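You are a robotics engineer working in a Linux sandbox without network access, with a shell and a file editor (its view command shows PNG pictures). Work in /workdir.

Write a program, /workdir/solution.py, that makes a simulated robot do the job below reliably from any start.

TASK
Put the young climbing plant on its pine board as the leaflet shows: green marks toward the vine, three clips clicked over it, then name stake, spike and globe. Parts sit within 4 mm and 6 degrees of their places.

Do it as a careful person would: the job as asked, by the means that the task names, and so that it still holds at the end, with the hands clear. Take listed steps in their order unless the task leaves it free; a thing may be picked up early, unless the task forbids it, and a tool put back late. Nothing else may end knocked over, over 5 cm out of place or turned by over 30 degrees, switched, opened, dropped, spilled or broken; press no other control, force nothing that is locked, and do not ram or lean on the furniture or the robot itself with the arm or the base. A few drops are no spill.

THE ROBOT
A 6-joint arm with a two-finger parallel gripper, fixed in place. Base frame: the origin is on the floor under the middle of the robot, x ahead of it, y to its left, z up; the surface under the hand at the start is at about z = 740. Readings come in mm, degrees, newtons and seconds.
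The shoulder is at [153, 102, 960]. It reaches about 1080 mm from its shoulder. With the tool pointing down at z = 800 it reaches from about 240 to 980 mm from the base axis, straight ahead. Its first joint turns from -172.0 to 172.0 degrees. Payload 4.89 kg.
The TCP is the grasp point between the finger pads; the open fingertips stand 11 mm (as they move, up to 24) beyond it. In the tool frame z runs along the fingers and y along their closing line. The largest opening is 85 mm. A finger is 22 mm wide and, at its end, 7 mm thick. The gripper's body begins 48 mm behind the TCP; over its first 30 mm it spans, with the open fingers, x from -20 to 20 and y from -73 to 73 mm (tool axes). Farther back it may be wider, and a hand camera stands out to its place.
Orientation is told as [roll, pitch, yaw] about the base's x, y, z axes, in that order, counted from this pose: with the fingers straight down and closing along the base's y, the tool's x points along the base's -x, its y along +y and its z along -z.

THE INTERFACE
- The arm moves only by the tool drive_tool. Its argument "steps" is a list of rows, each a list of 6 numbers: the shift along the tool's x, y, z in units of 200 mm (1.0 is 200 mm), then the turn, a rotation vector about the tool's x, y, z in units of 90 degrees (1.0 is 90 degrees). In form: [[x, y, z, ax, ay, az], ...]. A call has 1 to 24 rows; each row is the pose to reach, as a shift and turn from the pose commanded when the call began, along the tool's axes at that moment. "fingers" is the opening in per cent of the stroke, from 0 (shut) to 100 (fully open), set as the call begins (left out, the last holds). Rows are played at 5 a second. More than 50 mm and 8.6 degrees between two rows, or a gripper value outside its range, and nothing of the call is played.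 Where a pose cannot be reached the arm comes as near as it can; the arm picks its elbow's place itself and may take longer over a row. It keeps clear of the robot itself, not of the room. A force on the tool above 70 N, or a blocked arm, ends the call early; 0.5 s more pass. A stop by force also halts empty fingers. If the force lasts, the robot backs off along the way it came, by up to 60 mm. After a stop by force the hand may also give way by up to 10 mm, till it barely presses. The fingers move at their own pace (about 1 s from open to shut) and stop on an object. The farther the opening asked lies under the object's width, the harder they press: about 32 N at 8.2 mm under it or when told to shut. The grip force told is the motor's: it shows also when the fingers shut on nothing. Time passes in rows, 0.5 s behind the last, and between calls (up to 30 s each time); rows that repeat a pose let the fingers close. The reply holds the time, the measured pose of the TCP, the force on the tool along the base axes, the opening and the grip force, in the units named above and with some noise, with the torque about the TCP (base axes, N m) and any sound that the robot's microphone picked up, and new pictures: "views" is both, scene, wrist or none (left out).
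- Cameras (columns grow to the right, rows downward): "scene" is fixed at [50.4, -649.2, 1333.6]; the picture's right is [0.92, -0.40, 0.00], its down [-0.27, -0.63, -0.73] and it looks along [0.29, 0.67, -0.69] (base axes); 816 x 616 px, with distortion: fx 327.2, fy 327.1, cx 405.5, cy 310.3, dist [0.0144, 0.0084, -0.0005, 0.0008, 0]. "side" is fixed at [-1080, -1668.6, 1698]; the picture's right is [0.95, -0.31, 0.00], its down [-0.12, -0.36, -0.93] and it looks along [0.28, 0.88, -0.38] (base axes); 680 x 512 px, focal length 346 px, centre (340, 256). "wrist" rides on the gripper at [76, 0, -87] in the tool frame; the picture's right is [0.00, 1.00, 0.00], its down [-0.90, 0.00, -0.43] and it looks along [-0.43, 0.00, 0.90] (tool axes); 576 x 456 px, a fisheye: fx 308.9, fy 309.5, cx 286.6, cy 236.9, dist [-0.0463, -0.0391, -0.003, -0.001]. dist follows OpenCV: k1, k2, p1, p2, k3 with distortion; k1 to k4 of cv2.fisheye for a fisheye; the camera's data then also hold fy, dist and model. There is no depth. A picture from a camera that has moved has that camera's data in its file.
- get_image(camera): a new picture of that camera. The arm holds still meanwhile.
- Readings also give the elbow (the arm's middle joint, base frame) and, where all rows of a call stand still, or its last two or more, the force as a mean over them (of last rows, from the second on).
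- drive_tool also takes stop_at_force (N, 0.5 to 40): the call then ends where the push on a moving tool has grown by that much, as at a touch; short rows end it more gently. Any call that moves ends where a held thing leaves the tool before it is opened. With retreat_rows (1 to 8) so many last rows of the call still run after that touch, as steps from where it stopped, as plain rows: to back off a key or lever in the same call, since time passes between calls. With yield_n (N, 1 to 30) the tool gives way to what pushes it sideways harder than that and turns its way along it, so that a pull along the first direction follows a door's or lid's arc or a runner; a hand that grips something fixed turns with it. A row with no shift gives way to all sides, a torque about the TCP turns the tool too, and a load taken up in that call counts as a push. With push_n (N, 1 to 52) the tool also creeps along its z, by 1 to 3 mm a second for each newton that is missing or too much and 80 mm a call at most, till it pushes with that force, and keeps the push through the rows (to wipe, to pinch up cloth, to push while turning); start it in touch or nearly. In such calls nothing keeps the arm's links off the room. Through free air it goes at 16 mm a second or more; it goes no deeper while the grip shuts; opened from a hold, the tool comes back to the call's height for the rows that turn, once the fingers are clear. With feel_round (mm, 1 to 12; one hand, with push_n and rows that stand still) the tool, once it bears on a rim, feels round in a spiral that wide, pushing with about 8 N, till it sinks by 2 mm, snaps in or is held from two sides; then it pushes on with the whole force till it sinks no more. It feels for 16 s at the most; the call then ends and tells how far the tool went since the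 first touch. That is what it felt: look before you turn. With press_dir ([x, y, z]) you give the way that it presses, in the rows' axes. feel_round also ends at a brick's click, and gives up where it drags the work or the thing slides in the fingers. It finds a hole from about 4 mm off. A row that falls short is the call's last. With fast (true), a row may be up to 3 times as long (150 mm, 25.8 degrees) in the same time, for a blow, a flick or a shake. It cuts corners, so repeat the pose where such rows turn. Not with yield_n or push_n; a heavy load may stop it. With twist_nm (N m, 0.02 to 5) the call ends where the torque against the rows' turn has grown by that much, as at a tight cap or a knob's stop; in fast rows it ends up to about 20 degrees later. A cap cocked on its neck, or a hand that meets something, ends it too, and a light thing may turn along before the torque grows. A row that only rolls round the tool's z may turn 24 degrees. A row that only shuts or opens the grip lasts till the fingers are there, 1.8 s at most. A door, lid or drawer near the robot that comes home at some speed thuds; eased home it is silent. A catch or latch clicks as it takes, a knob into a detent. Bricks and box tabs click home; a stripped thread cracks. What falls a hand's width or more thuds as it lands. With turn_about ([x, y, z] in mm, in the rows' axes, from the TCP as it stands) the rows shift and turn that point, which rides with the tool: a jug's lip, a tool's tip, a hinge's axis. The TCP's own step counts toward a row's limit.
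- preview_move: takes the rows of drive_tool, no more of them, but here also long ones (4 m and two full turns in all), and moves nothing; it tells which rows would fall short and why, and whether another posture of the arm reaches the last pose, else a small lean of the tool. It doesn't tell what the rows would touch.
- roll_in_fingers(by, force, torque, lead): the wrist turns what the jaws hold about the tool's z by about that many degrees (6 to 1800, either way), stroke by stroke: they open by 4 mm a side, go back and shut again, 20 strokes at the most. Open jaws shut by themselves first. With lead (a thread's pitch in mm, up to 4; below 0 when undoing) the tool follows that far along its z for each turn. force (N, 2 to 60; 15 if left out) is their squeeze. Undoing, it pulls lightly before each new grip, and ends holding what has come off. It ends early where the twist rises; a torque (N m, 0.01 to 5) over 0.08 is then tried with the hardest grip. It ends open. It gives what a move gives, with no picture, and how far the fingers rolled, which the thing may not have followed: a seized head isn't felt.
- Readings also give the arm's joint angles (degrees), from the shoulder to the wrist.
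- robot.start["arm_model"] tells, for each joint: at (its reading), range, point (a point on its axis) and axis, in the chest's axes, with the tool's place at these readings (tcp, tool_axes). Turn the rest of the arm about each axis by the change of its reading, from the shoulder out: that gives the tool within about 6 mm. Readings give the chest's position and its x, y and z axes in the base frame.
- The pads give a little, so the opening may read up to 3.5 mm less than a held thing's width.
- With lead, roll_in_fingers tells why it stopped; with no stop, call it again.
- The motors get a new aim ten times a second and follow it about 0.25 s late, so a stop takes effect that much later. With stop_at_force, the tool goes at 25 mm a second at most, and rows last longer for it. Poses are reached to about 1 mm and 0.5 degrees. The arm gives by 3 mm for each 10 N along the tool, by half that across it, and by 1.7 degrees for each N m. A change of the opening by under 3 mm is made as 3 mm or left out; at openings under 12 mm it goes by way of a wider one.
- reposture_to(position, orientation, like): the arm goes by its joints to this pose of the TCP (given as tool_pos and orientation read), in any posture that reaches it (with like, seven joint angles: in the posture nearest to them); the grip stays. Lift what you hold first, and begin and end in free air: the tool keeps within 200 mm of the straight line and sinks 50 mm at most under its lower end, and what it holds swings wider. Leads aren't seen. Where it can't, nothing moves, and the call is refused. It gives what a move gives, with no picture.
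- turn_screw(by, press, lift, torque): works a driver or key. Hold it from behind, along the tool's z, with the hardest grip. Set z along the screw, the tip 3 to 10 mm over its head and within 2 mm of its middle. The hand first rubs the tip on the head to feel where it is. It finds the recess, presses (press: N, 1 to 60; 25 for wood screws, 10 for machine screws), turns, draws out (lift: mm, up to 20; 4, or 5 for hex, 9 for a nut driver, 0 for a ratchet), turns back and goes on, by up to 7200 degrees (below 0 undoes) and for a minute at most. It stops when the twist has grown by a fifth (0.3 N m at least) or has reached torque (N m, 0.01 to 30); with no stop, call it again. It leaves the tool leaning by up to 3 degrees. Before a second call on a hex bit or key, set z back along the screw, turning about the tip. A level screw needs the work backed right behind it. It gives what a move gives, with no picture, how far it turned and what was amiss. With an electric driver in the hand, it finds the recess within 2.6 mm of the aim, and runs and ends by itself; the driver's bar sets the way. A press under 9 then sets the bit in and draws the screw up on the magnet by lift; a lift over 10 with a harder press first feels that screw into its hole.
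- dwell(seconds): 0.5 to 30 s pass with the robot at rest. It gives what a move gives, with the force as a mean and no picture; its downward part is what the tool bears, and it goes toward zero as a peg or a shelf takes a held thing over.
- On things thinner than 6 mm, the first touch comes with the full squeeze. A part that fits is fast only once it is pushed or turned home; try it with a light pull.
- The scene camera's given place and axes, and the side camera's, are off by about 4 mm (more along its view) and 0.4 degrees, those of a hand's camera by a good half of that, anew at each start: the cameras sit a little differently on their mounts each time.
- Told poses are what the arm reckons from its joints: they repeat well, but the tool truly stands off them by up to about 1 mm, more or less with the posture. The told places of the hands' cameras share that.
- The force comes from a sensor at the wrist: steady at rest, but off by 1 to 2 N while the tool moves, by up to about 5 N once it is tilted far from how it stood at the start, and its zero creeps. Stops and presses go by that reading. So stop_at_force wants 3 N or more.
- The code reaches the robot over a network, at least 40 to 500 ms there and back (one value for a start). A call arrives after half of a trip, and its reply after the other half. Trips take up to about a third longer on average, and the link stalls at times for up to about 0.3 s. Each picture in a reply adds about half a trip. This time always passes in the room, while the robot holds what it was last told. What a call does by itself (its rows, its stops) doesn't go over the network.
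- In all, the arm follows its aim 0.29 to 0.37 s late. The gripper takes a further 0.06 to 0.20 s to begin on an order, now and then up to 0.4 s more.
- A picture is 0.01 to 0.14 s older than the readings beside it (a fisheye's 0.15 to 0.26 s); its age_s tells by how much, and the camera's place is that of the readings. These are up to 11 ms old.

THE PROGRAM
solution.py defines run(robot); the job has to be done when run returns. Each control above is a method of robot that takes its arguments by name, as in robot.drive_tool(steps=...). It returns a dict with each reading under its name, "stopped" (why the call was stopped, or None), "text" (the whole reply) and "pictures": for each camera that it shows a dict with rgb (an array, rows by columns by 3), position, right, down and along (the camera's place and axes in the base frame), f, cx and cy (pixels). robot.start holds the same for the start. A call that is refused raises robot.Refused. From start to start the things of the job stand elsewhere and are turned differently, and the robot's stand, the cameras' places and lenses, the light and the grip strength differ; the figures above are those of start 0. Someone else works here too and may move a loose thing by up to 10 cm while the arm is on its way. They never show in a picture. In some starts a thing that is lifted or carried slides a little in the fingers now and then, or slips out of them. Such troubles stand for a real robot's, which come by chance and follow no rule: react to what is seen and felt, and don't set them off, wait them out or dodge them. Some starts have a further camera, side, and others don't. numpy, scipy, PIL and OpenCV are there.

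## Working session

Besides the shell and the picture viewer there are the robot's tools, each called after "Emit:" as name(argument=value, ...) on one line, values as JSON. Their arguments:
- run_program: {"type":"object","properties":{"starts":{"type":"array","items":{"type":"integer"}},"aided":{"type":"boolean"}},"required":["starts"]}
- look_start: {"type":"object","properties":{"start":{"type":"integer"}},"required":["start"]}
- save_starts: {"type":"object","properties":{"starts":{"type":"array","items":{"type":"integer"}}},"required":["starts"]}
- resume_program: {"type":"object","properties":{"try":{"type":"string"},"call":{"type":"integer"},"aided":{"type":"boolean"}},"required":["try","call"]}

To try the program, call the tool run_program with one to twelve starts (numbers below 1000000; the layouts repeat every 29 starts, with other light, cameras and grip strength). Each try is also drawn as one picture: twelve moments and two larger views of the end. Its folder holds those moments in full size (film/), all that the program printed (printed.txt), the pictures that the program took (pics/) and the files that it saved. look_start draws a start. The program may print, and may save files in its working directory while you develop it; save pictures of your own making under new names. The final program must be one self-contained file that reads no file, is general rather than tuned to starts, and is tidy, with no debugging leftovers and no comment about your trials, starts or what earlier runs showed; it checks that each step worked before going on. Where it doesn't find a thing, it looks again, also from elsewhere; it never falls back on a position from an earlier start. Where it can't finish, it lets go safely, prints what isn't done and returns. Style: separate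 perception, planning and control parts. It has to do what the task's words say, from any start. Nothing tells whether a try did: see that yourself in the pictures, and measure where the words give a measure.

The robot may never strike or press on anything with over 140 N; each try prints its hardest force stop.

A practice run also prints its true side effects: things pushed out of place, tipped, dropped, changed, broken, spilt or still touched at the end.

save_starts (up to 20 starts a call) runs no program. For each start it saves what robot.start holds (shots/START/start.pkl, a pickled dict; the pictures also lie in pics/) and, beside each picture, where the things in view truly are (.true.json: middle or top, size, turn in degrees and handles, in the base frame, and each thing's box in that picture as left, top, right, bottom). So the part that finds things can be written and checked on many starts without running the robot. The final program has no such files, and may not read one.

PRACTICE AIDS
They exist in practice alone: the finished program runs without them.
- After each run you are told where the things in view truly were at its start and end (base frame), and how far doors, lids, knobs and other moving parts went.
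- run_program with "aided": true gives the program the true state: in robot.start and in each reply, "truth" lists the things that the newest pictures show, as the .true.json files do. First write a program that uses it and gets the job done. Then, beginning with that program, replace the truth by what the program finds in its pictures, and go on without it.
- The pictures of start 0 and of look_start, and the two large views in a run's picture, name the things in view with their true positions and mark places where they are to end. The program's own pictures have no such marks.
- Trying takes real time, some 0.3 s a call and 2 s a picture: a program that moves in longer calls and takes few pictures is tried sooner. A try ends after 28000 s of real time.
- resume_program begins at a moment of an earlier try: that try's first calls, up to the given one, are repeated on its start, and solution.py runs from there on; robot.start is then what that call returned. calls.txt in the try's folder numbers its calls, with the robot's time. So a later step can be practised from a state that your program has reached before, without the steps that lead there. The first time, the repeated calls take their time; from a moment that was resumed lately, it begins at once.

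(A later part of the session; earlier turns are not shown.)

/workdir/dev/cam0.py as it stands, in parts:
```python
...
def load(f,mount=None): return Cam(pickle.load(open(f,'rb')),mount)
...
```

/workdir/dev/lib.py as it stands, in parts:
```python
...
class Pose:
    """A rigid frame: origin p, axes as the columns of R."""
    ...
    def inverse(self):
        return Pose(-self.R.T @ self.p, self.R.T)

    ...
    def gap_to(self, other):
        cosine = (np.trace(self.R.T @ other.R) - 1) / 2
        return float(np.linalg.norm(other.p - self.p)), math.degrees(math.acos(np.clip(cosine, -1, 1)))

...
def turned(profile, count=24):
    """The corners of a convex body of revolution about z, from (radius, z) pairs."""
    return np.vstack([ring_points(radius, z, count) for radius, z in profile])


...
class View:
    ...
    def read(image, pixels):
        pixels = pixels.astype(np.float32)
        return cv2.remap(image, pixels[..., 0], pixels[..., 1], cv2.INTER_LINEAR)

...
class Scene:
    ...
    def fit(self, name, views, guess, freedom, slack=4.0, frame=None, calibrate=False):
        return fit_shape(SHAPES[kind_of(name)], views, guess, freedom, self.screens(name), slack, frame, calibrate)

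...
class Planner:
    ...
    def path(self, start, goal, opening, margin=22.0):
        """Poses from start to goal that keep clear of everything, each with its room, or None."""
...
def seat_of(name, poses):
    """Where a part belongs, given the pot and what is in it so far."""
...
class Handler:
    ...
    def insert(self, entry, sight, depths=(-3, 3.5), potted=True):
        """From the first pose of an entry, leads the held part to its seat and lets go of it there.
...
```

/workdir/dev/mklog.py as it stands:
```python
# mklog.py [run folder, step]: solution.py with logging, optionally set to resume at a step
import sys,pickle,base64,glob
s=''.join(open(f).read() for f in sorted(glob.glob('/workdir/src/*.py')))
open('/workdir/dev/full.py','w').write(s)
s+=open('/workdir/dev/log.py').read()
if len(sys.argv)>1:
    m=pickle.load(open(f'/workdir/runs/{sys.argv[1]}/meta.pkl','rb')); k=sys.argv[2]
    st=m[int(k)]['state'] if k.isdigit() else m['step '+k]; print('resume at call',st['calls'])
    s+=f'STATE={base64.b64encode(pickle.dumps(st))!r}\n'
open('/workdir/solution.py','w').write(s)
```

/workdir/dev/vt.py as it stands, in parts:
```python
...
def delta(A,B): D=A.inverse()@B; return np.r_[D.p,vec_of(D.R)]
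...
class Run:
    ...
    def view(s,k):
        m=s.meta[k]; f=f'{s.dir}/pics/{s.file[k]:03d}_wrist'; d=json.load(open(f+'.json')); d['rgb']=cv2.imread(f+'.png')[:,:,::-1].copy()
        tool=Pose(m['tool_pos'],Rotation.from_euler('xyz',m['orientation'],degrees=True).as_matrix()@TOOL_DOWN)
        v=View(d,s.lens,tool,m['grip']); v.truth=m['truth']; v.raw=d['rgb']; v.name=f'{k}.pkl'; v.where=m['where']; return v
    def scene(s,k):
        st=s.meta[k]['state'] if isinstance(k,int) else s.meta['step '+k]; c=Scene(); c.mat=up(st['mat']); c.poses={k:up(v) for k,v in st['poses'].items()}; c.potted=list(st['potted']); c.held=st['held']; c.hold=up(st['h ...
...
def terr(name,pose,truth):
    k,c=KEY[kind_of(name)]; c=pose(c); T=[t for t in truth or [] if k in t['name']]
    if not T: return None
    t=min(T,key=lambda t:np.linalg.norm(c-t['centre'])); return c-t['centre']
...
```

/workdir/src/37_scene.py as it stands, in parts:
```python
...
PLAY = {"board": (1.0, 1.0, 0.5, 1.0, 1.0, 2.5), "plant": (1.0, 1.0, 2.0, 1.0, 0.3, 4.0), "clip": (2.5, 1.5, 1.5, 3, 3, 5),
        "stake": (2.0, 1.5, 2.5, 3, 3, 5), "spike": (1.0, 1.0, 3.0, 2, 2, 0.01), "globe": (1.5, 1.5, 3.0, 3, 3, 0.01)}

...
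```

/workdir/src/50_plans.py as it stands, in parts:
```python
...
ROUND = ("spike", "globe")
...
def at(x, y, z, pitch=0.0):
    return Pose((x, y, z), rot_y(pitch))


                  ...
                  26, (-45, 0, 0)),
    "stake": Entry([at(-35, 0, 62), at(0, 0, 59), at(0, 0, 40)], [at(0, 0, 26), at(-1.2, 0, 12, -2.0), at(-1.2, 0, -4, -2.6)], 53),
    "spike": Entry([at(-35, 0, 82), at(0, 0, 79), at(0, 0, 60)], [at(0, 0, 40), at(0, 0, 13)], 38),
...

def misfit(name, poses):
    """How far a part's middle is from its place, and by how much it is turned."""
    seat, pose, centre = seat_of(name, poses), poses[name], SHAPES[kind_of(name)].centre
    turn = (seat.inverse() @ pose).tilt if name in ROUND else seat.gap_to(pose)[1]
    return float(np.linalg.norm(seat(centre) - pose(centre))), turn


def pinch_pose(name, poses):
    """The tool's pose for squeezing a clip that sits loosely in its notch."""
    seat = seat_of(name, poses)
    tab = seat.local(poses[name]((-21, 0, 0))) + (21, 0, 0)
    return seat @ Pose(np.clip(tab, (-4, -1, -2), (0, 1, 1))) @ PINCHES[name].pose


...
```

Emit:
run_program(starts=[0], aided=true)

```text
start 0: the program ran to its end; ended at 846 s after 415 calls; force stops 0; side effects: none; picture: runs/031_start0/film.png
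truly, at the start (base frame, mm): filled nursery pot middle [581.0, -280.0, 811.0], turned -91.0 degrees; notched pine board middle [431.0, -66.0, 767.0], turned -1.0 degrees; young climbing plant middle [580.0, -30.0, 918.0], turned -91.0 degrees; white name stake middle [435.0, -627.0, 797.0], turned -91.0 degrees; clay watering spike middle [668.0, -480.0, 788.0], turned 149.0 degrees; blue watering globe middle [529.0, -553.0, 797.0], turned -31.0 degrees; green vine clip middle [478.0, -397.0, 756.0], turned -158.0 degrees; green vine clip middle [482.0, -483.0, 756.0], turned -44.0 degrees; green vine clip middle [366.0, -449.0, 754.0], turned -92.0 degrees; staking kit board middle [536.0, -279.0, 761.0], turned -91.0 degrees; staking leaflet middle [905.0, -414.0, 873.0], turned -104.0 degrees
truly, at the end (base frame, mm): filled nursery pot middle [581.0, -282.0, 811.0], turned -33.0 degrees; notched pine board middle [598.0, -257.0, 979.0], turned -33.0 degrees; young climbing plant middle [577.0, -289.0, 980.0], turned -33.0 degrees; white name stake middle [523.0, -283.0, 868.0], turned -33.0 degrees; clay watering spike middle [668.0, -480.0, 788.0], turned 149.0 degrees; blue watering globe middle [529.0, -553.0, 797.0], turned -31.0 degrees; green vine clip middle [590.0, -267.0, 994.0], turned -33.0 degrees; green vine clip middle [590.0, -267.0, 924.0], turned -33.0 degrees; green vine clip middle [590.0, -267.0, 1064.0], turned -33.0 degrees
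truly, parts that move: mailer left front ear turns from 90 (shut) to 0 (open) degrees: -0 at the start, -0 to -0 on the way, -0 at the end; mailer front wall turns from 90 (shut) to 0 (open) degrees: 0 at the start, 0 to 0 on the way, 0 at the end; mailer left inner wall turns from 90 (shut) to 0 (open) degrees: 0 at the start, 0 to 0 on the way, 0 at the end; mailer left outer wall turns from 90 (shut) to 0 (open) degrees: -0 at the start, -0 to -0 on the way, -0 at the end; mailer right front ear turns from 90 (shut) to 0 (open) degrees: -0 at the start, -0 to -0 on the way, -0 at the end; mailer right inner wall turns from 90 (shut) to 0 (open) degrees: 0 at the start, 0 to 0 on the way, 0 at the end; mailer right outer wall turns from 90 (shut) to 0 (open) degrees: -0 at the start, -0 to -0 on the way, -0 at the end
.9/226 e[ 0.   0.6 -0.5] y-0.4 t3/4 d [ 1.  -1.2  0.4 -1.   0.3 -0.2] pick<pick
[377 753s] weigh stake ok 0.89/221 e[-0.5  0.4 -0.7] y-0.5 t0/1 d [ 1.  -1.2  0.4 -1.   0.3 -0.2] insert<seat
[377 753s] track pot ok 0.85/174 e[-0.   0.8  0.8] y-0.1 t0/0 sight_seat<insert
[384 761s] weigh stake ok 0.89/226 e[-0.   0.4 -0.9] y0.1 t0/1 d [ 1.  -1.2  0.4 -1.   0.3 -0.2] insert<seat
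[384 761s] track pot ok 0.89/184 e[-0.   0.8  0.9] y-0.1 t0/0 sight_seat<insert
[388 767s]  move line<insert<seat F [-1.  -3.9 -3.4] w 46.0 g 18.7 p [517.4, -291.8, 935.7] 
[389 769s]  move line<insert<seat F [-0.9 -3.9 -3.9] w 46.0 g 17.7 p [515.1, -295.5, 920.7] 
[390 771s]  move line<insert<seat F [-0.7 -3.6 -2.9] w 46.0 g 18.3 p [514.9, -296.2, 907.9] stopped in row 6: the force on the tool changed by as much as was aske
[391 773s]  move grip<release<insert F [-1.1 -3.8 -3.9] w 53.1 g 0.0 p [515.0, -296.2, 907.9] 
[393 775s] track pot ok 0.94/87 e[0.7 1.7 0.8] y-0.9 t0/0 sits<seat
[393 775s] track stake ok 0.91/117 e[-3.9 -5.3  1.7] y4.6 t12/4 sits<seat
[393 775s] SITS stake False [11.6 13.1]
[394 780s]  move travel<look_at<locate F [ 0.  -2.2 -1.3] w 85.1 g 0.1 p [487.1, -300.7, 947.4] 
[395 780s] track stake ok 0.69/118 e[-7.7 -3.1  1.8] y8.7 t13/4 locate<take
[397 785s] track stake NO 0.37/142 e[-7.7 -3.1  1.8] y8.7 t13/4 locate<take
[397 785s] find stake ok 0.89/24 e[ 119.7  -22.4 -118.2] y-64.4 t88/4 locate<take
[401 802s] track stake ok 0.4/68 e[ 128.3  -17.8 -108.9] y-48.2 t80/4 locate<take
[402 811s]  move travel<look_at<locate F [-0.1 -0.7 -0.3] w 85.1 g 0.0 p [592.6, -494.2, 1078.5] 
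[404 813s] track stake NO 0.21/45 e[ 128.3  -17.8 -108.9] y-48.2 t80/4 locate<take
[404 813s] find stake ok 0.64/11 e[ 304.3  -61.8 -125.6] y-73.1 t103/4 locate<take
[406 817s] track stake ok 0.49/119 e[ 303.1  -59.5 -124.3] y-79.8 t104/4 locate<take
stake: the stake cannot be grasped where it is
[409 828s] track pot NO 1.0/4 e[0.7 1.7 0.8] y-0.9 t0/0 follow<look_at
[409 828s] find pot NO 0/0  follow<look_at
[409 828s] track stake ok 0.98/79 e[ 303.4  -58.6 -126.2] y-70.4 t101/4 locate<take
[412 839s] track stake ok 0.51/92 e[ 307.7  -56.2 -127. ] y-73.8 t104/4 locate<take
stake: the stake cannot be grasped where it is
[414 841s] track stake ok 0.44/120 e[ 306.8  -53.5 -126.9] y-83.1 t107/4 locate<take
stake: the stake cannot be grasped where it is
Not done: stake, spike, globe
[415 846s]  move travel<withdraw F [ 0.2 -0.3 -0.8] w 85.1 g 0.0 p [418.9, -235.7, 1260.0] 
[415 846s] END cpu 127
```

```bash
cd /workdir; awk 'NR>=10' runs/031_start0/printed.txt | grep -v "follow<" | cut -c1-170 | head -n 215 | sed 's/ the force on the tool changed by as much as was as.*//'
```

```text
[11 20s] find globe ok 0.92/36 e[-0.2  0.1 -0.5] y0.0 t0/0 find_bench
[13 42s] track pot ok 0.98/344 e[-0.2 -0.3  1.5] y-0.2 t0/0 locate<find_bench
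[15 46s] track pot ok 0.97/304 e[-0.2 -0.3  1.7] y-0.2 t0/0 locate<find_bench
[17 49s] track pot ok 0.95/283 e[-0.2 -0.1  1.5] y-0.2 t0/0 locate<find_bench
[18 54s]  move travel<look_at<locate F [ 0.  -0.2  0. ] w 85.1 g 0.0 p [574.0, -255.2, 949.5] 
[19 54s] track pot ok 0.98/308 e[-0.3 -0.2  1.6] y-0.3 t0/0 locate<find_bench
[21 58s] track pot ok 0.91/283 e[-0.3 -0.2  1.5] y-0.3 t0/0 locate<find_bench
[21 58s] track board ok 0.96/180 e[ 0.  -0.5 -0.2] y-0.4 t-0/0 find_bench
[21 58s] track plant ok 0.97/168 e[-0.4 -0.1  0.4] y-0.6 t0/0 find_bench
[21 58s] track clip 1 ok 0.92/39 e[ 0.1  0.1 -0.4] y0.3 t90/90 find_bench
[21 58s] track clip 2 ok 0.93/57 e[ 0.3 -0.5 -0.8] y0.4 t90/90 find_bench
[21 58s] track clip 3 ok 0.89/55 e[ 0.5 -1.  -2.5] y0.5 t71/112 find_bench
[21 58s] track stake ok 1.0/20 e[-0.1  0.9  0.2] y-1.0 t3/3 find_bench
[21 58s] track spike ok 1.0/49 e[-0.3 -0.4 -0.6] y0.0 t0/0 find_bench
[21 58s] track globe ok 0.96/41 e[ 0.1 -0.  -0.7] y0.0 t0/0 find_bench
[21 58s] mount [-2.3  1.6  3.8] [0.02, -0.01, -0.11] mat [ 535.4 -279.   749. ] -1.3
[21 58s] ===== pot cpu 36
[22 69s]  move grip<travel<turn_pot F [-0.4 -1.3 -0.8] w 27.6 g 0.0 p [552.3, -251.5, 918.0] 
[24 73s] track pot ok 0.99/235 e[-0.5 -0.1  1.5] y-0.3 t0/0 turn_pot
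[25 77s]  move line<turn_pot F [ 0.1 -0.1  0.2] w 27.6 g 0.0 p [505.8, -279.0, 886.3] 
[26 79s]  move grip<turn_pot F [ 0.3 -0.3  0.5] w 5.3 g 30.1 p [505.9, -279.0, 886.4] 
[27 83s]  move turn_pot F [-0.7  0.4  4. ] w 5.3 g 30.5 p [540.1, -343.7, 886.7] 
[28 85s]  move grip<turn_pot F [-0.3  0.2  0. ] w 28.1 g 0.1 p [540.1, -343.7, 886.7] 
[31 89s] track pot ok 0.97/318 e[-0.1  0.4  1.1] y0.4 t0/0 locate<turn_pot
[33 93s] track pot ok 0.96/298 e[-0.3  0.4  1.4] y0.4 t0/0 locate<turn_pot
[33 93s] ===== board cpu 41
[35 99s] track board ok 0.97/257 e[-0.  -0.4 -0.3] y-0.4 t0/0 locate<take
[35 99s] PICK board 0 tilt 0 room 46
[36 102s]  move grip<travel<pick F [ 0.  -0.1  0.1] w 50.4 g 0.0 p [395.4, -61.3, 914.9] 
[38 106s] track board ok 0.97/162 e[ 0.1 -0.2 -0.5] y-0.4 t0/0 pick<pick
[42 113s]  move line<pick<pick F [-0.8  3.  -0.7] w 50.4 g 0.1 p [431.4, -86.3, 776.0] 
[43 115s]  move grip<pick<pick F [-0.9  2.8 -0.3] w 29.9 g 32.4 p [431.3, -86.2, 776.2] 
[45 117s] weigh board ok 0.97/114 e[ 0.4  0.7 -0.6] y-0.4 t0/0 d [-0.  0. -0.  0.  0. -0.] pick<pick
[46 123s]  move travel<seat F [-0.5 -4.1 -2.9] w 29.9 g 32.2 p [592.7, -264.2, 1085.5] 
[47 123s] weigh board ok 0.92/124 e[-0.2  0.3 -0.6] y0.9 t90/90 d [-0.7  0.2 -1.1 -0.1  0.2 -0.4] insert<seat
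[47 123s] track pot ok 1.0/107 e[0.3 1.  0.9] y0.4 t0/0 sight_seat<insert
[51 128s] weigh board ok 0.91/124 e[-0.4  0.5 -0.3] y0.5 t90/90 d [-0.7  0.2 -1.1 -0.1  0.2 -0.4] insert<seat
[51 128s] track pot ok 1.0/136 e[-0.1  0.5  1.2] y0.3 t0/0 sight_seat<insert
[55 134s]  move line<insert<seat F [-0.3 -3.7 -2.8] w 29.9 g 32.0 p [592.1, -264.7, 1031.2] 
[56 138s]  move line<insert<seat F [-0.2 -3.5 -1.8] w 29.9 g 31.9 p [592.2, -264.0, 959.4] stopped in row 20:
[57 140s]  move grip<release<insert F [-0.2 -3.6 -1.9] w 49.9 g 0.1 p [592.2, -264.0, 959.4] 
[59 143s] track pot ok 0.92/263 e[0.2 0.8 1.1] y0.6 t0/0 sits<seat
[59 143s] track board ok 0.88/122 e[-0.2 -0.1 -0.2] y0.4 t90/90 sits<seat
[59 143s] SITS board True [1.6 0.4]
[59 143s] ===== plant cpu 44
[61 147s] track plant ok 0.83/126 e[0.4 0.4 0.1] y-0.2 t0/0 locate<take
[61 147s] PICK plant 0 tilt 0 room 34
[62 150s]  move grip<travel<pick F [ 0.  -2.9 -0.6] w 24.4 g 0.0 p [513.3, -78.1, 931.2] 
[64 153s] track plant ok 0.83/102 e[-0.9 -0.5  1. ] y-0.2 t0/0 pick<pick
[68 161s]  move line<pick<pick F [-0.6 -3.8 -1.8] w 24.4 g 0.0 p [578.9, -30.5, 830.0] 
[69 163s]  move grip<pick<pick F [-0.4 -3.4 -1.8] w 6.0 g 30.5 p [578.9, -30.5, 830.0] 
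[71 165s] weigh plant ok 0.71/89 e[-1.9 -0.4  0.9] y-0.1 t0/0 d [-0.  0. -0. -0.  0. -0.] pick<pick
[74 180s] weigh plant ok 0.74/93 e[-1.7 -1.8  0.9] y-0.6 t0/1 d [ 2.3  0.2 -0.5 -0.1 -0.9 -0.2] insert<seat
[74 180s] track pot ok 0.96/117 e[-0.   1.1  1.1] y0.5 t0/0 sight_seat<insert
[78 185s] weigh plant ok 0.62/89 e[-1.3 -1.1  1.4] y-0.5 t0/1 d [ 2.3  0.2 -0.5 -0.1 -0.9 -0.2] insert<seat
[78 185s] track pot ok 0.97/194 e[-0.   0.7  1.1] y0.6 t0/0 sight_seat<insert
[82 192s]  move line<insert<seat F [-0.2 -3.7 -2.6] w 6.0 g 30.2 p [576.3, -289.6, 906.9] 
[83 194s]  move line<insert<seat F [ 0.1 -3.8 -1.6] w 6.0 g 30.4 p [576.8, -288.7, 892.3] stopped in row 6:
[84 196s]  move grip<release<insert F [-0.1 -3.7 -1.9] w 20.0 g 0.0 p [576.8, -288.7, 892.4] 
[86 198s] track pot ok 0.89/196 e[-0.2  0.8  0.9] y0.5 t0/0 sits<seat
[86 198s] track plant ok 0.78/88 e[0.8 0.2 0.9] y-0.1 t1/0 sits<seat
[86 198s] SITS plant True [1.8 0.8]
[86 198s] ===== clip 1 cpu 55
[87 206s]  move travel<look_at<locate F [-0.1  0.4 -0.3] w 84.9 g 0.0 p [488.5, -490.1, 838.8] 
[89 207s] track clip 1 ok 0.98/156 e[-0.4 -0.6  0.1] y-0.6 t90/90 locate<take
[89 207s] PICK clip 1 1 tilt 0 room 12
[90 210s]  move grip<travel<pick F [ 0.   0.5 -0.1] w 26.0 g 0.1 p [488.6, -489.9, 838.9] 
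[93 220s] track clip 1 ok 1.0/153 e[-0.4 -0.6 -0.2] y-0.5 t90/90 pick<pick
[95 224s]  move line<pick<pick F [-0.3 -3.5 -1.6] w 26.0 g 0.0 p [461.0, -504.8, 775.5] 
[96 226s]  move grip<pick<pick F [-0.4 -3.5 -1.2] w 12.0 g 32.0 p [460.9, -504.9, 775.6] 
[98 228s] weigh clip 1 ok 1.0/30 e[0.2 0.4 0.1] y-0.3 t89/90 d [ 0.9 -0.   0.2 -0.1 -0.5  0. ] pick<pick
[100 232s] weigh clip 1 ok 0.93/31 e[ 0.4  0.3 -0. ] y0.2 t90/90 d [ 0.9 -0.   0.2 -0.1 -0.5  0. ] insert<seat
[100 232s] track board ok 0.97/23 e[-0.4 -1.5 -0.3] y0.7 t89/90 sight_seat<insert
[104 236s] weigh clip 1 ok 0.84/30 e[ 0.6  0.7 -0.2] y0.3 t89/90 d [ 0.9 -0.   0.2 -0.1 -0.5  0. ] insert<seat
[104 236s] track board ok 0.99/22 e[ 0.9  1.2 -0.4] y0.7 t90/90 sight_seat<insert
[108 242s]  move line<insert<seat F [-0.5 -2.3 -2.1] w 12.0 g 31.6 p [572.4, -317.0, 944.0] 
[109 244s]  move line<insert<seat F [-0.5 -2.7 -2. ] w 12.0 g 31.3 p [577.7, -310.1, 943.9] 
[110 245s]  move line<insert<seat F [ 0.3 -3.  -2. ] w 12.0 g 31.9 p [574.0, -308.6, 943.7] 
[111 247s]  move line<insert<seat F [ 1.4 -3.5 -1.6] w 12.0 g 31.9 p [569.7, -304.8, 943.9] 
[112 248s]  move line<insert<seat F [ 0.3 -3.2 -1.8] w 12.0 g 31.6 p [566.2, -300.7, 944.7] 
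[113 250s]  move line<insert<seat F [-0.5 -3.  -1.7] w 12.0 g 31.9 p [568.6, -298.2, 944.5] 
[114 251s]  move line<insert<seat F [-0.6 -3.2 -2. ] w 12.0 g 31.3 p [572.6, -293.7, 944.6] 
[115 252s]  move line<insert<seat F [-1.  -4.4 -2.1] w 12.0 g 31.3 p [573.5, -290.8, 944.7] 
[116 252s] weigh clip 1 ok 0.88/30 e[ 0.3  0.9 -1. ] y-0.4 t89/89 d [ 0.7 -0.  -0.   0.2 -0.4 -0.1] is_home<insert
[116 252s] track board ok 0.89/27 e[ 0.4 -0.3  0. ] y1.1 t89/89 sight_seat<is_home
[117 255s]  move grip<release<insert F [-0.4 -3.7 -2.1] w 26.0 g 0.0 p [574.0, -289.9, 944.7] 
[119 256s] track board ok 0.85/54 e[ 0.7  1.8 -0. ] y1.4 t89/89 sits<seat
[119 256s] track clip 1 ok 0.96/69 e[ 0.4  1.  -0.3] y0.4 t88/89 sits<seat
[119 256s] SITS clip 1 True [2.5 1.8]
[121 270s]  move travel<click<fit_clip F [-1.3  1.6 -2. ] w 62.8 g 0.0 p [565.5, -189.6, 973.9] 
[122 270s] track board ok 0.95/79 e[-1.5  0.3  0. ] y-0.2 t89/89 sight_seat<click
[122 270s] track clip 1 ok 0.83/97 e[ 0.3 -0.4 -0.3] y1.5 t89/89 click<fit_clip
[126 277s]  move line<click<fit_clip F [-2.   1.4 -1.7] w 62.8 g 0.0 p [590.2, -255.5, 929.7] 
[127 279s]  move grip<click<fit_clip F [-1.5  1.5 -1.2] w 51.5 g 5.5 p [590.1, -255.4, 929.9] 
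[128 286s]  move grip<click<fit_clip F [-1.8  1.1 -1.5] w 50.8 g 15.3 p [590.4, -255.0, 929.9] 
[129 292s]  move grip<click<fit_clip F [-1.1  2.7  1.5] w 49.7 g 19.8 p [590.1, -254.8, 931.1]  heard: snap
[130 294s]  move grip<click<fit_clip F [-1.7  1.6 -1.8] w 62.3 g 0.0 p [590.6, -255.5, 930.1] 
[131 297s] ===== clip 2 cpu 63
[134 306s] track clip 2 ok 0.99/119 e[-0.3  0.1  0.1] y1.1 t90/90 locate<take
[134 306s] PICK clip 2 s0 tilt 0 room 15
[135 311s]  move grip<travel<pick F [-0.5  0.3 -0.3] w 46.5 g 0.0 p [476.9, -395.6, 876.9] 
[137 313s] track clip 2 ok 0.95/191 e[-0.2  0.2 -0.3] y0.8 t90/90 pick<pick
[141 320s]  move line<pick<pick F [-0.2 -0.1 -0.7] w 46.5 g 0.0 p [479.0, -401.3, 774.3] 
[142 322s]  move grip<pick<pick F [-0.2 -0.1 -0.7] w 33.1 g 18.9 p [478.9, -401.2, 774.2] 
[144 324s] weigh clip 2 ok 0.89/246 e[-0.6 -0.  -0.4] y-0.5 t89/90 d [ 0.6 -0.3 -0.1  0.1 -0.9 -0.5] pick<pick
[145 336s]  move travel<put_down<set_aside F [-4.  -0.8 -6. ] w 33.1 g 18.9 p [722.5, -223.4, 1555.1] 
[146 342s]  move travel<put_down<set_aside F [-0.4 -3.9 -2.1] w 33.1 g 19.0 p [730.7, 185.7, 1154.1] 
[147 345s]  move travel<put_down<set_aside F [ 0.  -0.1 -0.5] w 33.1 g 18.5 p [619.9, 92.9, 824.7] 
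[148 345s] weigh clip 2 ok 0.87/246 e[ 0.1  0.3 -0.4] y0.0 t89/89 d [ 0.8  0.3  0.   0.4 -1.3  0.2] put_down<set_aside
[152 351s]  move line<put_down<set_aside F [-0.3  0.  -0.3] w 33.1 g 18.5 p [620.7, 92.1, 774.3] 
[153 353s]  move grip<release<put_down F [-0.3  0.  -0.2] w 47.6 g 0.0 p [620.7, 92.1, 774.3] 
[156 357s] track clip 2 ok 0.91/150 e[ 0.3  0.3 -0.3] y-0.9 t90/90 locate<take
[156 357s] PICK clip 2 0 tilt 0 room 20
[157 360s]  move grip<travel<pick F [-0.3  0.7 -0.7] w 25.5 g 0.1 p [625.4, 90.6, 840.5] 
[158 364s]  move travel<pick<pick F [-0.2 -4.  -2.5] w 25.5 g 0.1 p [557.3, 45.4, 819.1] 
[159 364s] track clip 2 ok 0.97/147 e[ 0.2  0.3 -0.5] y-0.7 t90/90 pick<pick
[163 370s]  move line<pick<pick F [-0.3 -4.1 -2.6] w 25.5 g 0.1 p [593.9, 71.0, 775.0] 
[164 372s]  move grip<pick<pick F [-0.6 -4.  -2.6] w 12.0 g 31.7 p [593.9, 71.0, 775.1] 
[166 375s] weigh clip 2 ok 0.99/27 e[ 0.1  0.2 -0.7] y-0.1 t90/90 d [-0.  0. -0. -0.  0. -0.] pick<pick
[169 386s] weigh clip 2 ok 0.86/27 e[ 0.2  0.3 -0.2] y-0.4 t89/89 d [-0.3 -0.1 -0.1 -0.1 -0.   0. ] insert<seat
[169 386s] track board ok 0.78/62 e[ 0.3  0.6 -0.2] y-0.6 t90/90 sight_seat<insert
[173 390s] weigh clip 2 ok 0.83/27 e[ 0.2 -0.2 -0.4] y0.2 t90/90 d [-0.3 -0.1 -0.2 -0.2 -0.   0. ] insert<seat
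[173 390s] track board ok 0.78/59 e[ 0.4  0.4 -0.2] y-0.2 t90/90 sight_seat<insert
[177 397s]  move line<insert<seat F [-0.6 -3.  -3.1] w 12.0 g 31.6 p [572.5, -316.8, 1013.9] 
[178 398s]  move line<insert<seat F [-0.5 -3.1 -3. ] w 12.0 g 32.0 p [577.5, -309.9, 1013.5] 
[179 400s]  move line<insert<seat F [-0.5 -3.  -3.2] w 12.0 g 31.8 p [573.9, -308.3, 1013.6] 
[180 401s]  move line<insert<seat F [-0.4 -3.6 -2.9] w 12.0 g 31.8 p [570.3, -304.1, 1013.6] 
[181 403s]  move line<insert<seat F [-0.4 -3.7 -2.9] w 12.0 g 31.5 p [566.1, -300.2, 1013.1] 
[182 404s]  move line<insert<seat F [-0.8 -3.4 -3.1] w 12.0 g 31.9 p [569.7, -298.1, 1013.0] 
[183 405s]  move line<insert<seat F [-0.8 -4.  -3.2] w 12.0 g 31.7 p [573.1, -292.7, 1013.2] 
[184 407s]  move line<insert<seat F [-0.9 -4.2 -2.7] w 12.0 g 31.6 p [575.1, -290.5, 1013.2] 
[185 407s] weigh clip 2 ok 0.94/27 e[-0.3 -0.3 -0.6] y-0.5 t89/90 d [-0.3 -0.1 -0.2 -0.2 -0.   0. ] is_home<insert
[185 407s] track board ok 0.86/53 e[ 0.8  0.2 -0.2] y0.0 t89/89 sight_seat<is_home
[186 409s]  move grip<release<insert F [-0.8 -4.  -3.3] w 26.0 g 0.0 p [575.0, -290.5, 1013.2] 
[188 411s] track board ok 0.83/91 e[ 0.4  0.1 -0.4] y0.7 t90/90 sits<seat
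[188 411s] track clip 2 ok 0.97/79 e[-0.3  0.5 -1. ] y0.4 t89/90 sits<seat
[188 411s] SITS clip 2 True [1.2 0.9]
[190 423s]  move travel<click<fit_clip F [-3.2  1.8 -5. ] w 63.9 g 0.0 p [560.5, -209.3, 993.7] 
[191 423s] track board ok 0.94/133 e[-0.  -0.4 -0.5] y-0.0 t90/90 sight_seat<click
[191 423s] track clip 2 ok 0.95/145 e[-0.8 -0.7 -0.3] y0.6 t90/90 click<fit_clip
[195 430s]  move line<click<fit_clip F [-3.1  1.6 -5.6] w 63.9 g 0.1 p [588.3, -258.6, 994.4] 
[196 432s]  move grip<click<fit_clip F [-3.6  1.3 -5. ] w 52.9 g 6.5 p [588.3, -258.6, 994.5] 
[197 434s]  move grip<click<fit_clip F [-3.7  0.8 -6.3] w 51.5 g 13.4 p [588.1, -258.7, 994.6]  heard: snap
[198 436s]  move grip<click<fit_clip F [-3.2  1.2 -5.4] w 63.2 g 0.2 p [588.1, -258.7, 994.6] 
[199 438s] ===== clip 3 cpu 84
[200 448s]  move travel<look_at<locate F [-1.1  3.1 -1.4] w 85.1 g 0.0 p [404.8, -468.0, 819.2] 
[202 451s] track clip 3 ok 0.95/128 e[-0.  -0.5 -0.2] y-0.2 t70/111 locate<take
[202 451s] PICK clip 3 s0 tilt 0 room 60
[203 457s]  move grip<travel<pick F [-0.4  0.  -1. ] w 46.5 g 0.1 p [371.8, -456.9, 838.1] 
[205 460s] track clip 3 ok 0.91/190 e[-0.2 -0.3  0.1] y0.1 t68/111 pick<pick
[209 466s]  move line<pick<pick F [-0.4 -1.4 -1. ] w 46.5 g 0.2 p [363.6, -449.3, 772.7] 
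[210 468s]  move grip<pick<pick F [-0.3 -1.8 -0.8] w 33.1 g 18.8 p [363.9, -448.4, 772.6] 
[212 470s] weigh clip 3 ok 0.86/239 e[ 0.4 -0.4 -0.1] y0.1 t69/110 d [0. 0. 0. 0. 0. 0.] pick<pick
[214 474s] weigh clip 3 ok 0.88/241 e[-0.4  0.3  0.2] y-0.1 t89/88 d [-0.6 -0.6  0.4  1.4  0.1 -0.1] put_down<set_aside
[218 480s]  move line<put_down<set_aside F [-0.3  0.3  0. ] w 33.1 g 18.7 p [426.4, -427.9, 774.5] stopped in row 5:
[219 482s]  move grip<release<put_down F [-0.2  0.1 -0.1] w 47.6 g 0.0 p [426.4, -427.9, 774.5] 
[222 485s] track clip 3 ok 0.89/137 e[-0.3  0.1 -0.1] y0.6 t90/90 locate<take
[222 485s] PICK clip 3 0 tilt 0 room 20
[223 488s]  move grip<travel<pick F [-0.2  0.3 -0.8] w 26.5 g 0.0 p [428.3, -430.8, 840.7] 
[225 492s] track clip 3 ok 0.97/147 e[-0.1  0.3 -0.3] y0.3 t90/90 pick<pick
[229 498s]  move line<pick<pick F [-0.9 -0.5 -1.3] w 26.5 g 0.2 p [400.4, -404.1, 774.4] 
[230 500s]  move grip<pick<pick F [-0.9 -0.4 -1.5] w 12.0 g 31.8 p [400.4, -404.1, 774.4] 
[232 502s] weigh clip 3 ok 0.88/26 e[-0.4 -0.7  0.1] y-0.6 t89/90 d [ 0.8 -0.2  0.5 -0.4  0.2 -0. ] pick<pick
[234 508s] weigh clip 3 ok 0.89/24 e[ 0.3  0.9 -0.6] y-0.9 t89/90 d [ 1.3  0.2  0.2 -0.1  0.8  0. ] insert<seat
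[234 508s] track board ok 0.8/74 e[ 0.6  0.7 -0.7] y-2.1 t89/90 sight_seat<insert
[238 512s] weigh clip 3 ok 0.89/24 e[ 0.2  0.5 -0.6] y-0.3 t89/90 d [ 1.3  0.2  0.2 -0.1  0.8  0. ] insert<seat
[238 512s] track board ok 0.8/75 e[ 0.5  0.3 -0.8] y-1.1 t90/90 sight_seat<insert
[242 518s]  move line<insert<seat F [-1.2 -3.4 -3.4] w 12.0 g 31.9 p [572.3, -318.2, 1081.8] 
[243 520s]  move line<insert<seat F [-1.  -3.9 -3. ] w 12.0 g 31.3 p [577.6, -310.6, 1082.1] 
[244 521s]  move line<insert<seat F [-0.8 -3.7 -3. ] w 12.0 g 32.4 p [574.3, -307.9, 1081.9] 
[245 522s]  move line<insert<seat F [-0.7 -3.6 -2.6] w 12.0 g 31.2 p [570.3, -304.6, 1082.2] 
[246 524s]  move line<insert<seat F [-0.7 -4.2 -2.7] w 12.0 g 32.0 p [566.4, -300.9, 1081.8] 
[247 525s]  move line<insert<seat F [-1.1 -4.2 -2.9] w 12.0 g 31.6 p [569.6, -299.0, 1081.7] 
[248 527s]  move line<insert<seat F [-0.9 -4.  -2.2] w 12.0 g 31.9 p [572.9, -293.9, 1082.1] 
[249 528s]  move line<insert<seat F [-1.2 -4.2 -2.7] w 12.0 g 31.6 p [575.2, -290.9, 1082.3] 
[250 528s] weigh clip 3 ok 0.82/24 e[ 0.2  0.8 -0.5] y-0.5 t90/90 d [ 1.3  0.2  0.2 -0.1  0.8  0. ] is_home<insert
[250 528s] track board ok 0.76/76 e[ 0.5  0.8 -0.9] y-0.1 t89/89 sight_seat<is_home
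[251 530s]  move grip<release<insert F [-1.  -4.1 -3.5] w 26.0 g 0.1 p [575.1, -290.9, 1082.3] 
[253 532s] track board ok 0.79/107 e[ 0.1  0.4 -0.8] y0.1 t90/90 sits<seat
[253 532s] track clip 3 ok 0.96/81 e[ 0.8  1.4 -0.9] y0.2 t87/90 sits<seat
[253 532s] SITS clip 3 True [0.6 2.7]
[256 544s] track board ok 0.87/136 e[-0.9  0.4 -0.7] y-0.7 t90/90 sight_seat<click
[256 544s] track clip 3 ok 0.94/120 e[ 0.2 -1.  -0.5] y0.2 t88/90 click<fit_clip
[260 551s]  move line<click<fit_clip F [-2.7  1.9 -3. ] w 63.9 g 0.1 p [591.9, -260.1, 1065.8] 
[261 553s]  move grip<click<fit_clip F [-2.6  2.3 -2.8] w 54.1 g 7.1 p [591.9, -260.1, 1065.9] 
[262 560s]  move grip<click<fit_clip F [-2.5  1.9 -0.4] w 52.4 g 13.3 p [592.0, -259.7, 1066.8]  heard: snap
[263 562s]  move grip<click<fit_clip F [-2.7  1.8 -3.1] w 64.4 g 0.1 p [591.9, -259.9, 1065.7] 
[264 564s] ===== stake cpu 98
[267 573s] track stake ok 0.93/152 e[-0.9  0.3  0. ] y-0.2 t5/5 locate<take
[269 578s] track stake ok 0.96/153 e[-0.6  0.  -0. ] y-0.2 t5/5 locate<take
[269 578s] PICK stake 1 tilt 0 room 47
[270 582s]  move grip<travel<pick F [-0.5 -1.9 -0.7] w 59.1 g 0.0 p [406.2, -648.7, 873.3] 
[272 586s] track stake ok 0.92/148 e[-0.6  0.3 -0.1] y-0.2 t5/5 pick<pick
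[276 592s]  move line<pick<pick F [-1.4 -3.8 -2.8] w 59.1 g 0.0 p [420.4, -626.7, 840.0] 
[277 594s]  move grip<pick<pick F [-1.4 -3.6 -0.3] w 46.0 g 18.3 p [420.1, -626.8, 840.1] 
[279 596s] weigh stake ok 0.91/219 e[ 0.4 -0.1 -0.5] y-0.0 t5/5 d [ 1.1  0.1 -1.7  0.2 -0.4  0.1] pick<pick
[281 600s] weigh stake ok 0.9/219 e[ 0.2  0.9 -1. ] y0.4 t0/1 d [ 1.1  0.1 -1.7  0.2 -0.4  0.1] insert<seat
[281 600s] track pot ok 0.86/178 e[0.1 1.1 1. ] y0.7 t0/0 sight_seat<insert
[288 609s] weigh stake ok 0.91/231 e[ 0.7  0.8 -0.3] y0.3 t0/0 d [ 1.1  0.1 -1.7  0.2 -0.4  0.1] insert<seat
[288 609s] track pot ok 0.88/195 e[0.  0.8 1. ] y0.6 t0/0 sight_seat<insert
[292 614s]  move line<insert<seat F [-1.1 -4.  -2.6] w 46.0 g 18.6 p [519.1, -288.7, 940.1] 
[293 616s]  move line<insert<seat F [-0.8 -3.8 -2.9] w 46.0 g 18.6 p [516.9, -291.8, 925.3] 
[294 618s]  move line<insert<seat F [-0.7 -3.5 -2.2] w 46.0 g 18.8 p [516.4, -293.4, 912.1] stopped in row 6:
[295 620s]  move grip<release<insert F [-1.  -3.9 -2.9] w 53.1 g 0.1 p [516.3, -293.5, 912.2] 
[297 622s] track pot ok 0.86/128 e[0.3 1.2 0.9] y0.7 t0/0 sits<seat
[297 622s] track stake ok 0.98/118 e[-1.3 -1.8  0.5] y0.7 t4/4 sits<seat
[297 622s] SITS stake False [5.6 4.4]
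[299 625s] track stake ok 0.99/127 e[-1.9 -1.3  0.7] y1.0 t3/4 locate<take
[301 629s] track stake ok 1.0/128 e[-0.6 -0.6 -0.4] y0.3 t3/4 locate<take
[301 629s] PICK stake 0 tilt 0 room 60
[302 633s]  move grip<travel<pick F [-0.8 -1.7 -1.5] w 59.1 g 0.1 p [515.0, -317.0, 945.7] 
[303 636s]  move travel<pick<pick F [-1.2 -4.  -4.3] w 59.1 g 0.1 p [486.2, -338.9, 940.3] 
[304 636s] track stake ok 0.91/110 e[-0.7 -0.7 -0.1] y0.4 t3/4 pick<pick
[308 642s]  move line<pick<pick F [-1.8 -4.4 -4. ] w 59.1 g 0.2 p [515.2, -295.8, 908.5] 
[309 645s]  move grip<pick<pick F [-1.8 -4.3 -3.9] w 46.0 g 18.5 p [515.1, -295.9, 908.6] 
```

```bash
cd /workdir; python3 -c "
import json; d=json.load(open('shots/0/pics/000_scene.true.json')); print(d.keys()); print([ (k,v) for k,v in d.items() if k!='things'])"; cat > dev/t28.py <<'EOF'
import sys; sys.path.insert(0,'/workdir/dev')
from vt import *
R=Run('031'); print([(k,R.meta[k]['where']) for k in R.keys if k>285])
for ks in ((297,299,301,304),(329,331,333,336),(361,363,365,368)):
    V=[R.view(k) for k in ks if k in R.keys]; c=R.scene(ks[0]); 
    if 'stake' not in c.poses: continue
    f=c.fit('stake',V,c.poses['stake'],(3,3,3,5,5,5)); print(ks,f.shares,delta(seat_of('stake',c.poses),f.pose),terr('stake',f.pose,V[0].truth),[t for t in V[0].truth if 'name' in t['name']],terr('pot',c.poses['pot'],V[0].truth))
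EOF
python3 dev/t28.py; grep -n "SITS stake" runs/031_start0/printed.txt
```

```text
dict_keys(['time_s', 'things'])
[('time_s', 0.0)]
[(288, 'insert<seat'), (297, 'sits<seat'), (299, 'look_at<locate<take<seat'), (301, 'look_at<locate<take<seat'), (304, 'pick<pick<take<seat'), (311, 'pick<pick<take<seat'), (313, 'insert<seat'), (320, 'insert<seat'), (329, 'sits<seat'), (331, 'look_at<locate<take<seat'), (333, 'look_at<locate<take<seat'), (336, 'pick<pick<take<seat'), (343, 'pick<pick<take<seat'), (345, 'insert<seat'), (352, 'insert<seat'), (361, 'sits<seat'), (363, 'look_at<locate<take<seat'), (365, 'look_at<locate<take<seat'), (368, 'pick<pick<take<seat'), (375, 'pick<pick<take<seat'), (377, 'insert<seat'), (384, 'insert<seat'), (393, 'sits<seat'), (395, 'look_at<locate<take<seat'), (397, 'look_at<locate<take<seat'), (401, 'look_at<locate<take<seat'), (404, 'look_at<locate<take<seat'), (406, 'look_at<locate<take<seat'), (409, 'look_at<locate<take<seat'), (412, 'look_at<locate<take<seat'), (414, 'look_at<locate<take<seat')]
(297, 299, 301, 304) [0.95 0.99 0.99 0.92] [-1.37 -0.3  -0.53  0.25 -3.4  -0.19] [-0.7  -0.78 -0.1 ] [{'name': 'white name stake', 'centre': [524.0, -283.0, 868.0], 'size': [46.0, 2.0, 88.0], 'yaw': -34.0, 'tilt': 4, 'foot_top_z': [824.0, 912.0]}] [0.01 0.84 1.02]
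(329, 331, 333, 336) [0.85 1.   0.96 0.85] [-1.95 -0.01 -0.97  0.15 -3.28 -0.43] [-0.84 -0.08 -0.47] [{'name': 'white name stake', 'centre': [524.0, -284.0, 868.0], 'size': [46.0, 2.0, 88.0], 'yaw': -34.0, 'tilt': 4, 'foot_top_z': [824.0, 912.0]}] [0.45 0.9  1.08]
(361, 363, 365, 368) [0.89 0.98 0.9  0.86] [-1.72  0.75 -0.38  0.17 -3.11 -0.28] [-0.59 -0.63 -0.13] [{'name': 'white name stake', 'centre': [523.0, -283.0, 868.0], 'size': [46.0, 2.0, 88.0], 'yaw': -33.0, 'tilt': 4, 'foot_top_z': [824.0, 912.0]}] [0.11 0.9  0.83]
218:[297 622s] SITS stake False [5.6 4.4]
238:[329 671s] SITS stake False [6.8 6.1]
259:[361 721s] SITS stake False [ 7.5 10.5]
280:[393 775s] SITS stake False [11.6 13.1]
```

```bash
cd /workdir && grep "follow<" runs/031_start0/printed.txt | cut -c1-150; cat v/dry/all.txt | tail -n +40; python3 - <<'EOF'
p='/workdir/src/37_scene.py'; s=open(p).read()
s=s.replace('"stake": (2.0, 1.5, 2.5, 3, 3, 5)','"stake": (0.7, 0.7, 2.5, 1.0, 1.0, 3.0)')
open(p,'w').write(s)
p='/workdir/src/50_plans.py'; s=open(p).read()
s=s.replace("at(-1.2, 0, 12, -2.0), at(-1.2, 0, -4, -2.6)]","at(-1.6, 0, 12, -1.6), at(-1.6, 0, -4, -2.0)]")
old=s[s.index("def misfit("):s.index("def pinch_pose")]
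new='''def misfit(name, poses):
    """How far a part is from its place, and by how much it is turned."""
    error = seat_of(name, poses).inverse() @ poses[name]
    return float(np.linalg.norm(error.p)), error.tilt if name in ROUND else Pose().gap_to(error)[1]


'''
s=s.replace(old,new)
open(p,'w').write(s)
EOF
python3 dev/mklog.py 031_start0 stake
```

```text
[64 153s] track pot NO 0.17/35 e[0.2 0.8 1.1] y0.6 t0/0 follow<pick
[64 153s] find pot NO 0/0  follow<pick
[409 828s] track pot NO 1.0/4 e[0.7 1.7 0.8] y-0.9 t0/0 follow<look_at
[409 828s] find pot NO 0/0  follow<look_at
clip 3: the clip 3 cannot be grasped where it is
clip 3: the clip 3 cannot be grasped where it is
clip 3: the clip 3 cannot be grasped where it is
clip 3: the clip 3 cannot be grasped where it is
FAILED the clip 3 cannot be grasped where it is
20 131c 49p 305s cpu 36 bo:0/48 pl:0/34 cl1:0/14 cl2:s/54 cl2:0/21 
clip 2: the clip 2 cannot be grasped where it is
clip 2: the clip 2 cannot be grasped where it is
clip 2: the clip 2 cannot be grasped where it is
clip 2: the clip 2 cannot be grasped where it is
FAILED the clip 2 cannot be grasped where it is
21 100c 41p 236s cpu 27 bo:0/48 pl:0/34 cl1:s/17 cl1:0/21 
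22 233c 80p 540s cpu 65 bo:0/28 pl:0/34 cl1:s/23 cl1:0/14 cl2:s/60 cl2:0/14 cl3:s/15 cl3:0/14 st:0/46 sp:0/29 gl:0/22 
23 187c 68p 429s cpu 35 bo:0/48 pl:0/34 cl1:0/17 cl2:0/21 cl3:0/21 st:0/46 sp:0/15 gl:0/23 
clip 3: the clip 3 cannot be grasped where it is
clip 3: the clip 3 cannot be grasped where it is
clip 3: the clip 3 cannot be grasped where it is
clip 3: the clip 3 cannot be grasped where it is
FAILED the clip 3 cannot be grasped where it is
24 130c 49p 309s cpu 32 bo:1/47 pl:0/34 cl1:0/21 cl2:s/4 cl2:0/21 
25 222c 76p 503s cpu 51 bo:0/48 pl:0/34 cl1:1/36 cl2:s/11 cl2:0/21 cl3:s/2 cl3:0/21 st:0/46 sp:0/28 gl:0/30 
26 219c 76p 513s cpu 65 bo:0/33 pl:0/34 cl1:0/21 cl2:s/23 cl2:0/21 cl3:s/8 cl3:0/15 st:0/41 sp:0/18 gl:0/29 
27 200c 72p 455s cpu 46 bo:0/48 pl:0/34 cl1:0/21 cl2:0/21 cl3:s/40 cl3:0/21 st:0/46 sp:0/25 gl:0/13 
28 237c 80p 541s cpu 71 bo:0/41 pl:0/34 cl1:s/28 cl1:0/21 cl2:s/4 cl2:0/21 cl3:s/4 cl3:0/21 st:0/46 sp:0/52 gl:0/23 
resume at call 264
```

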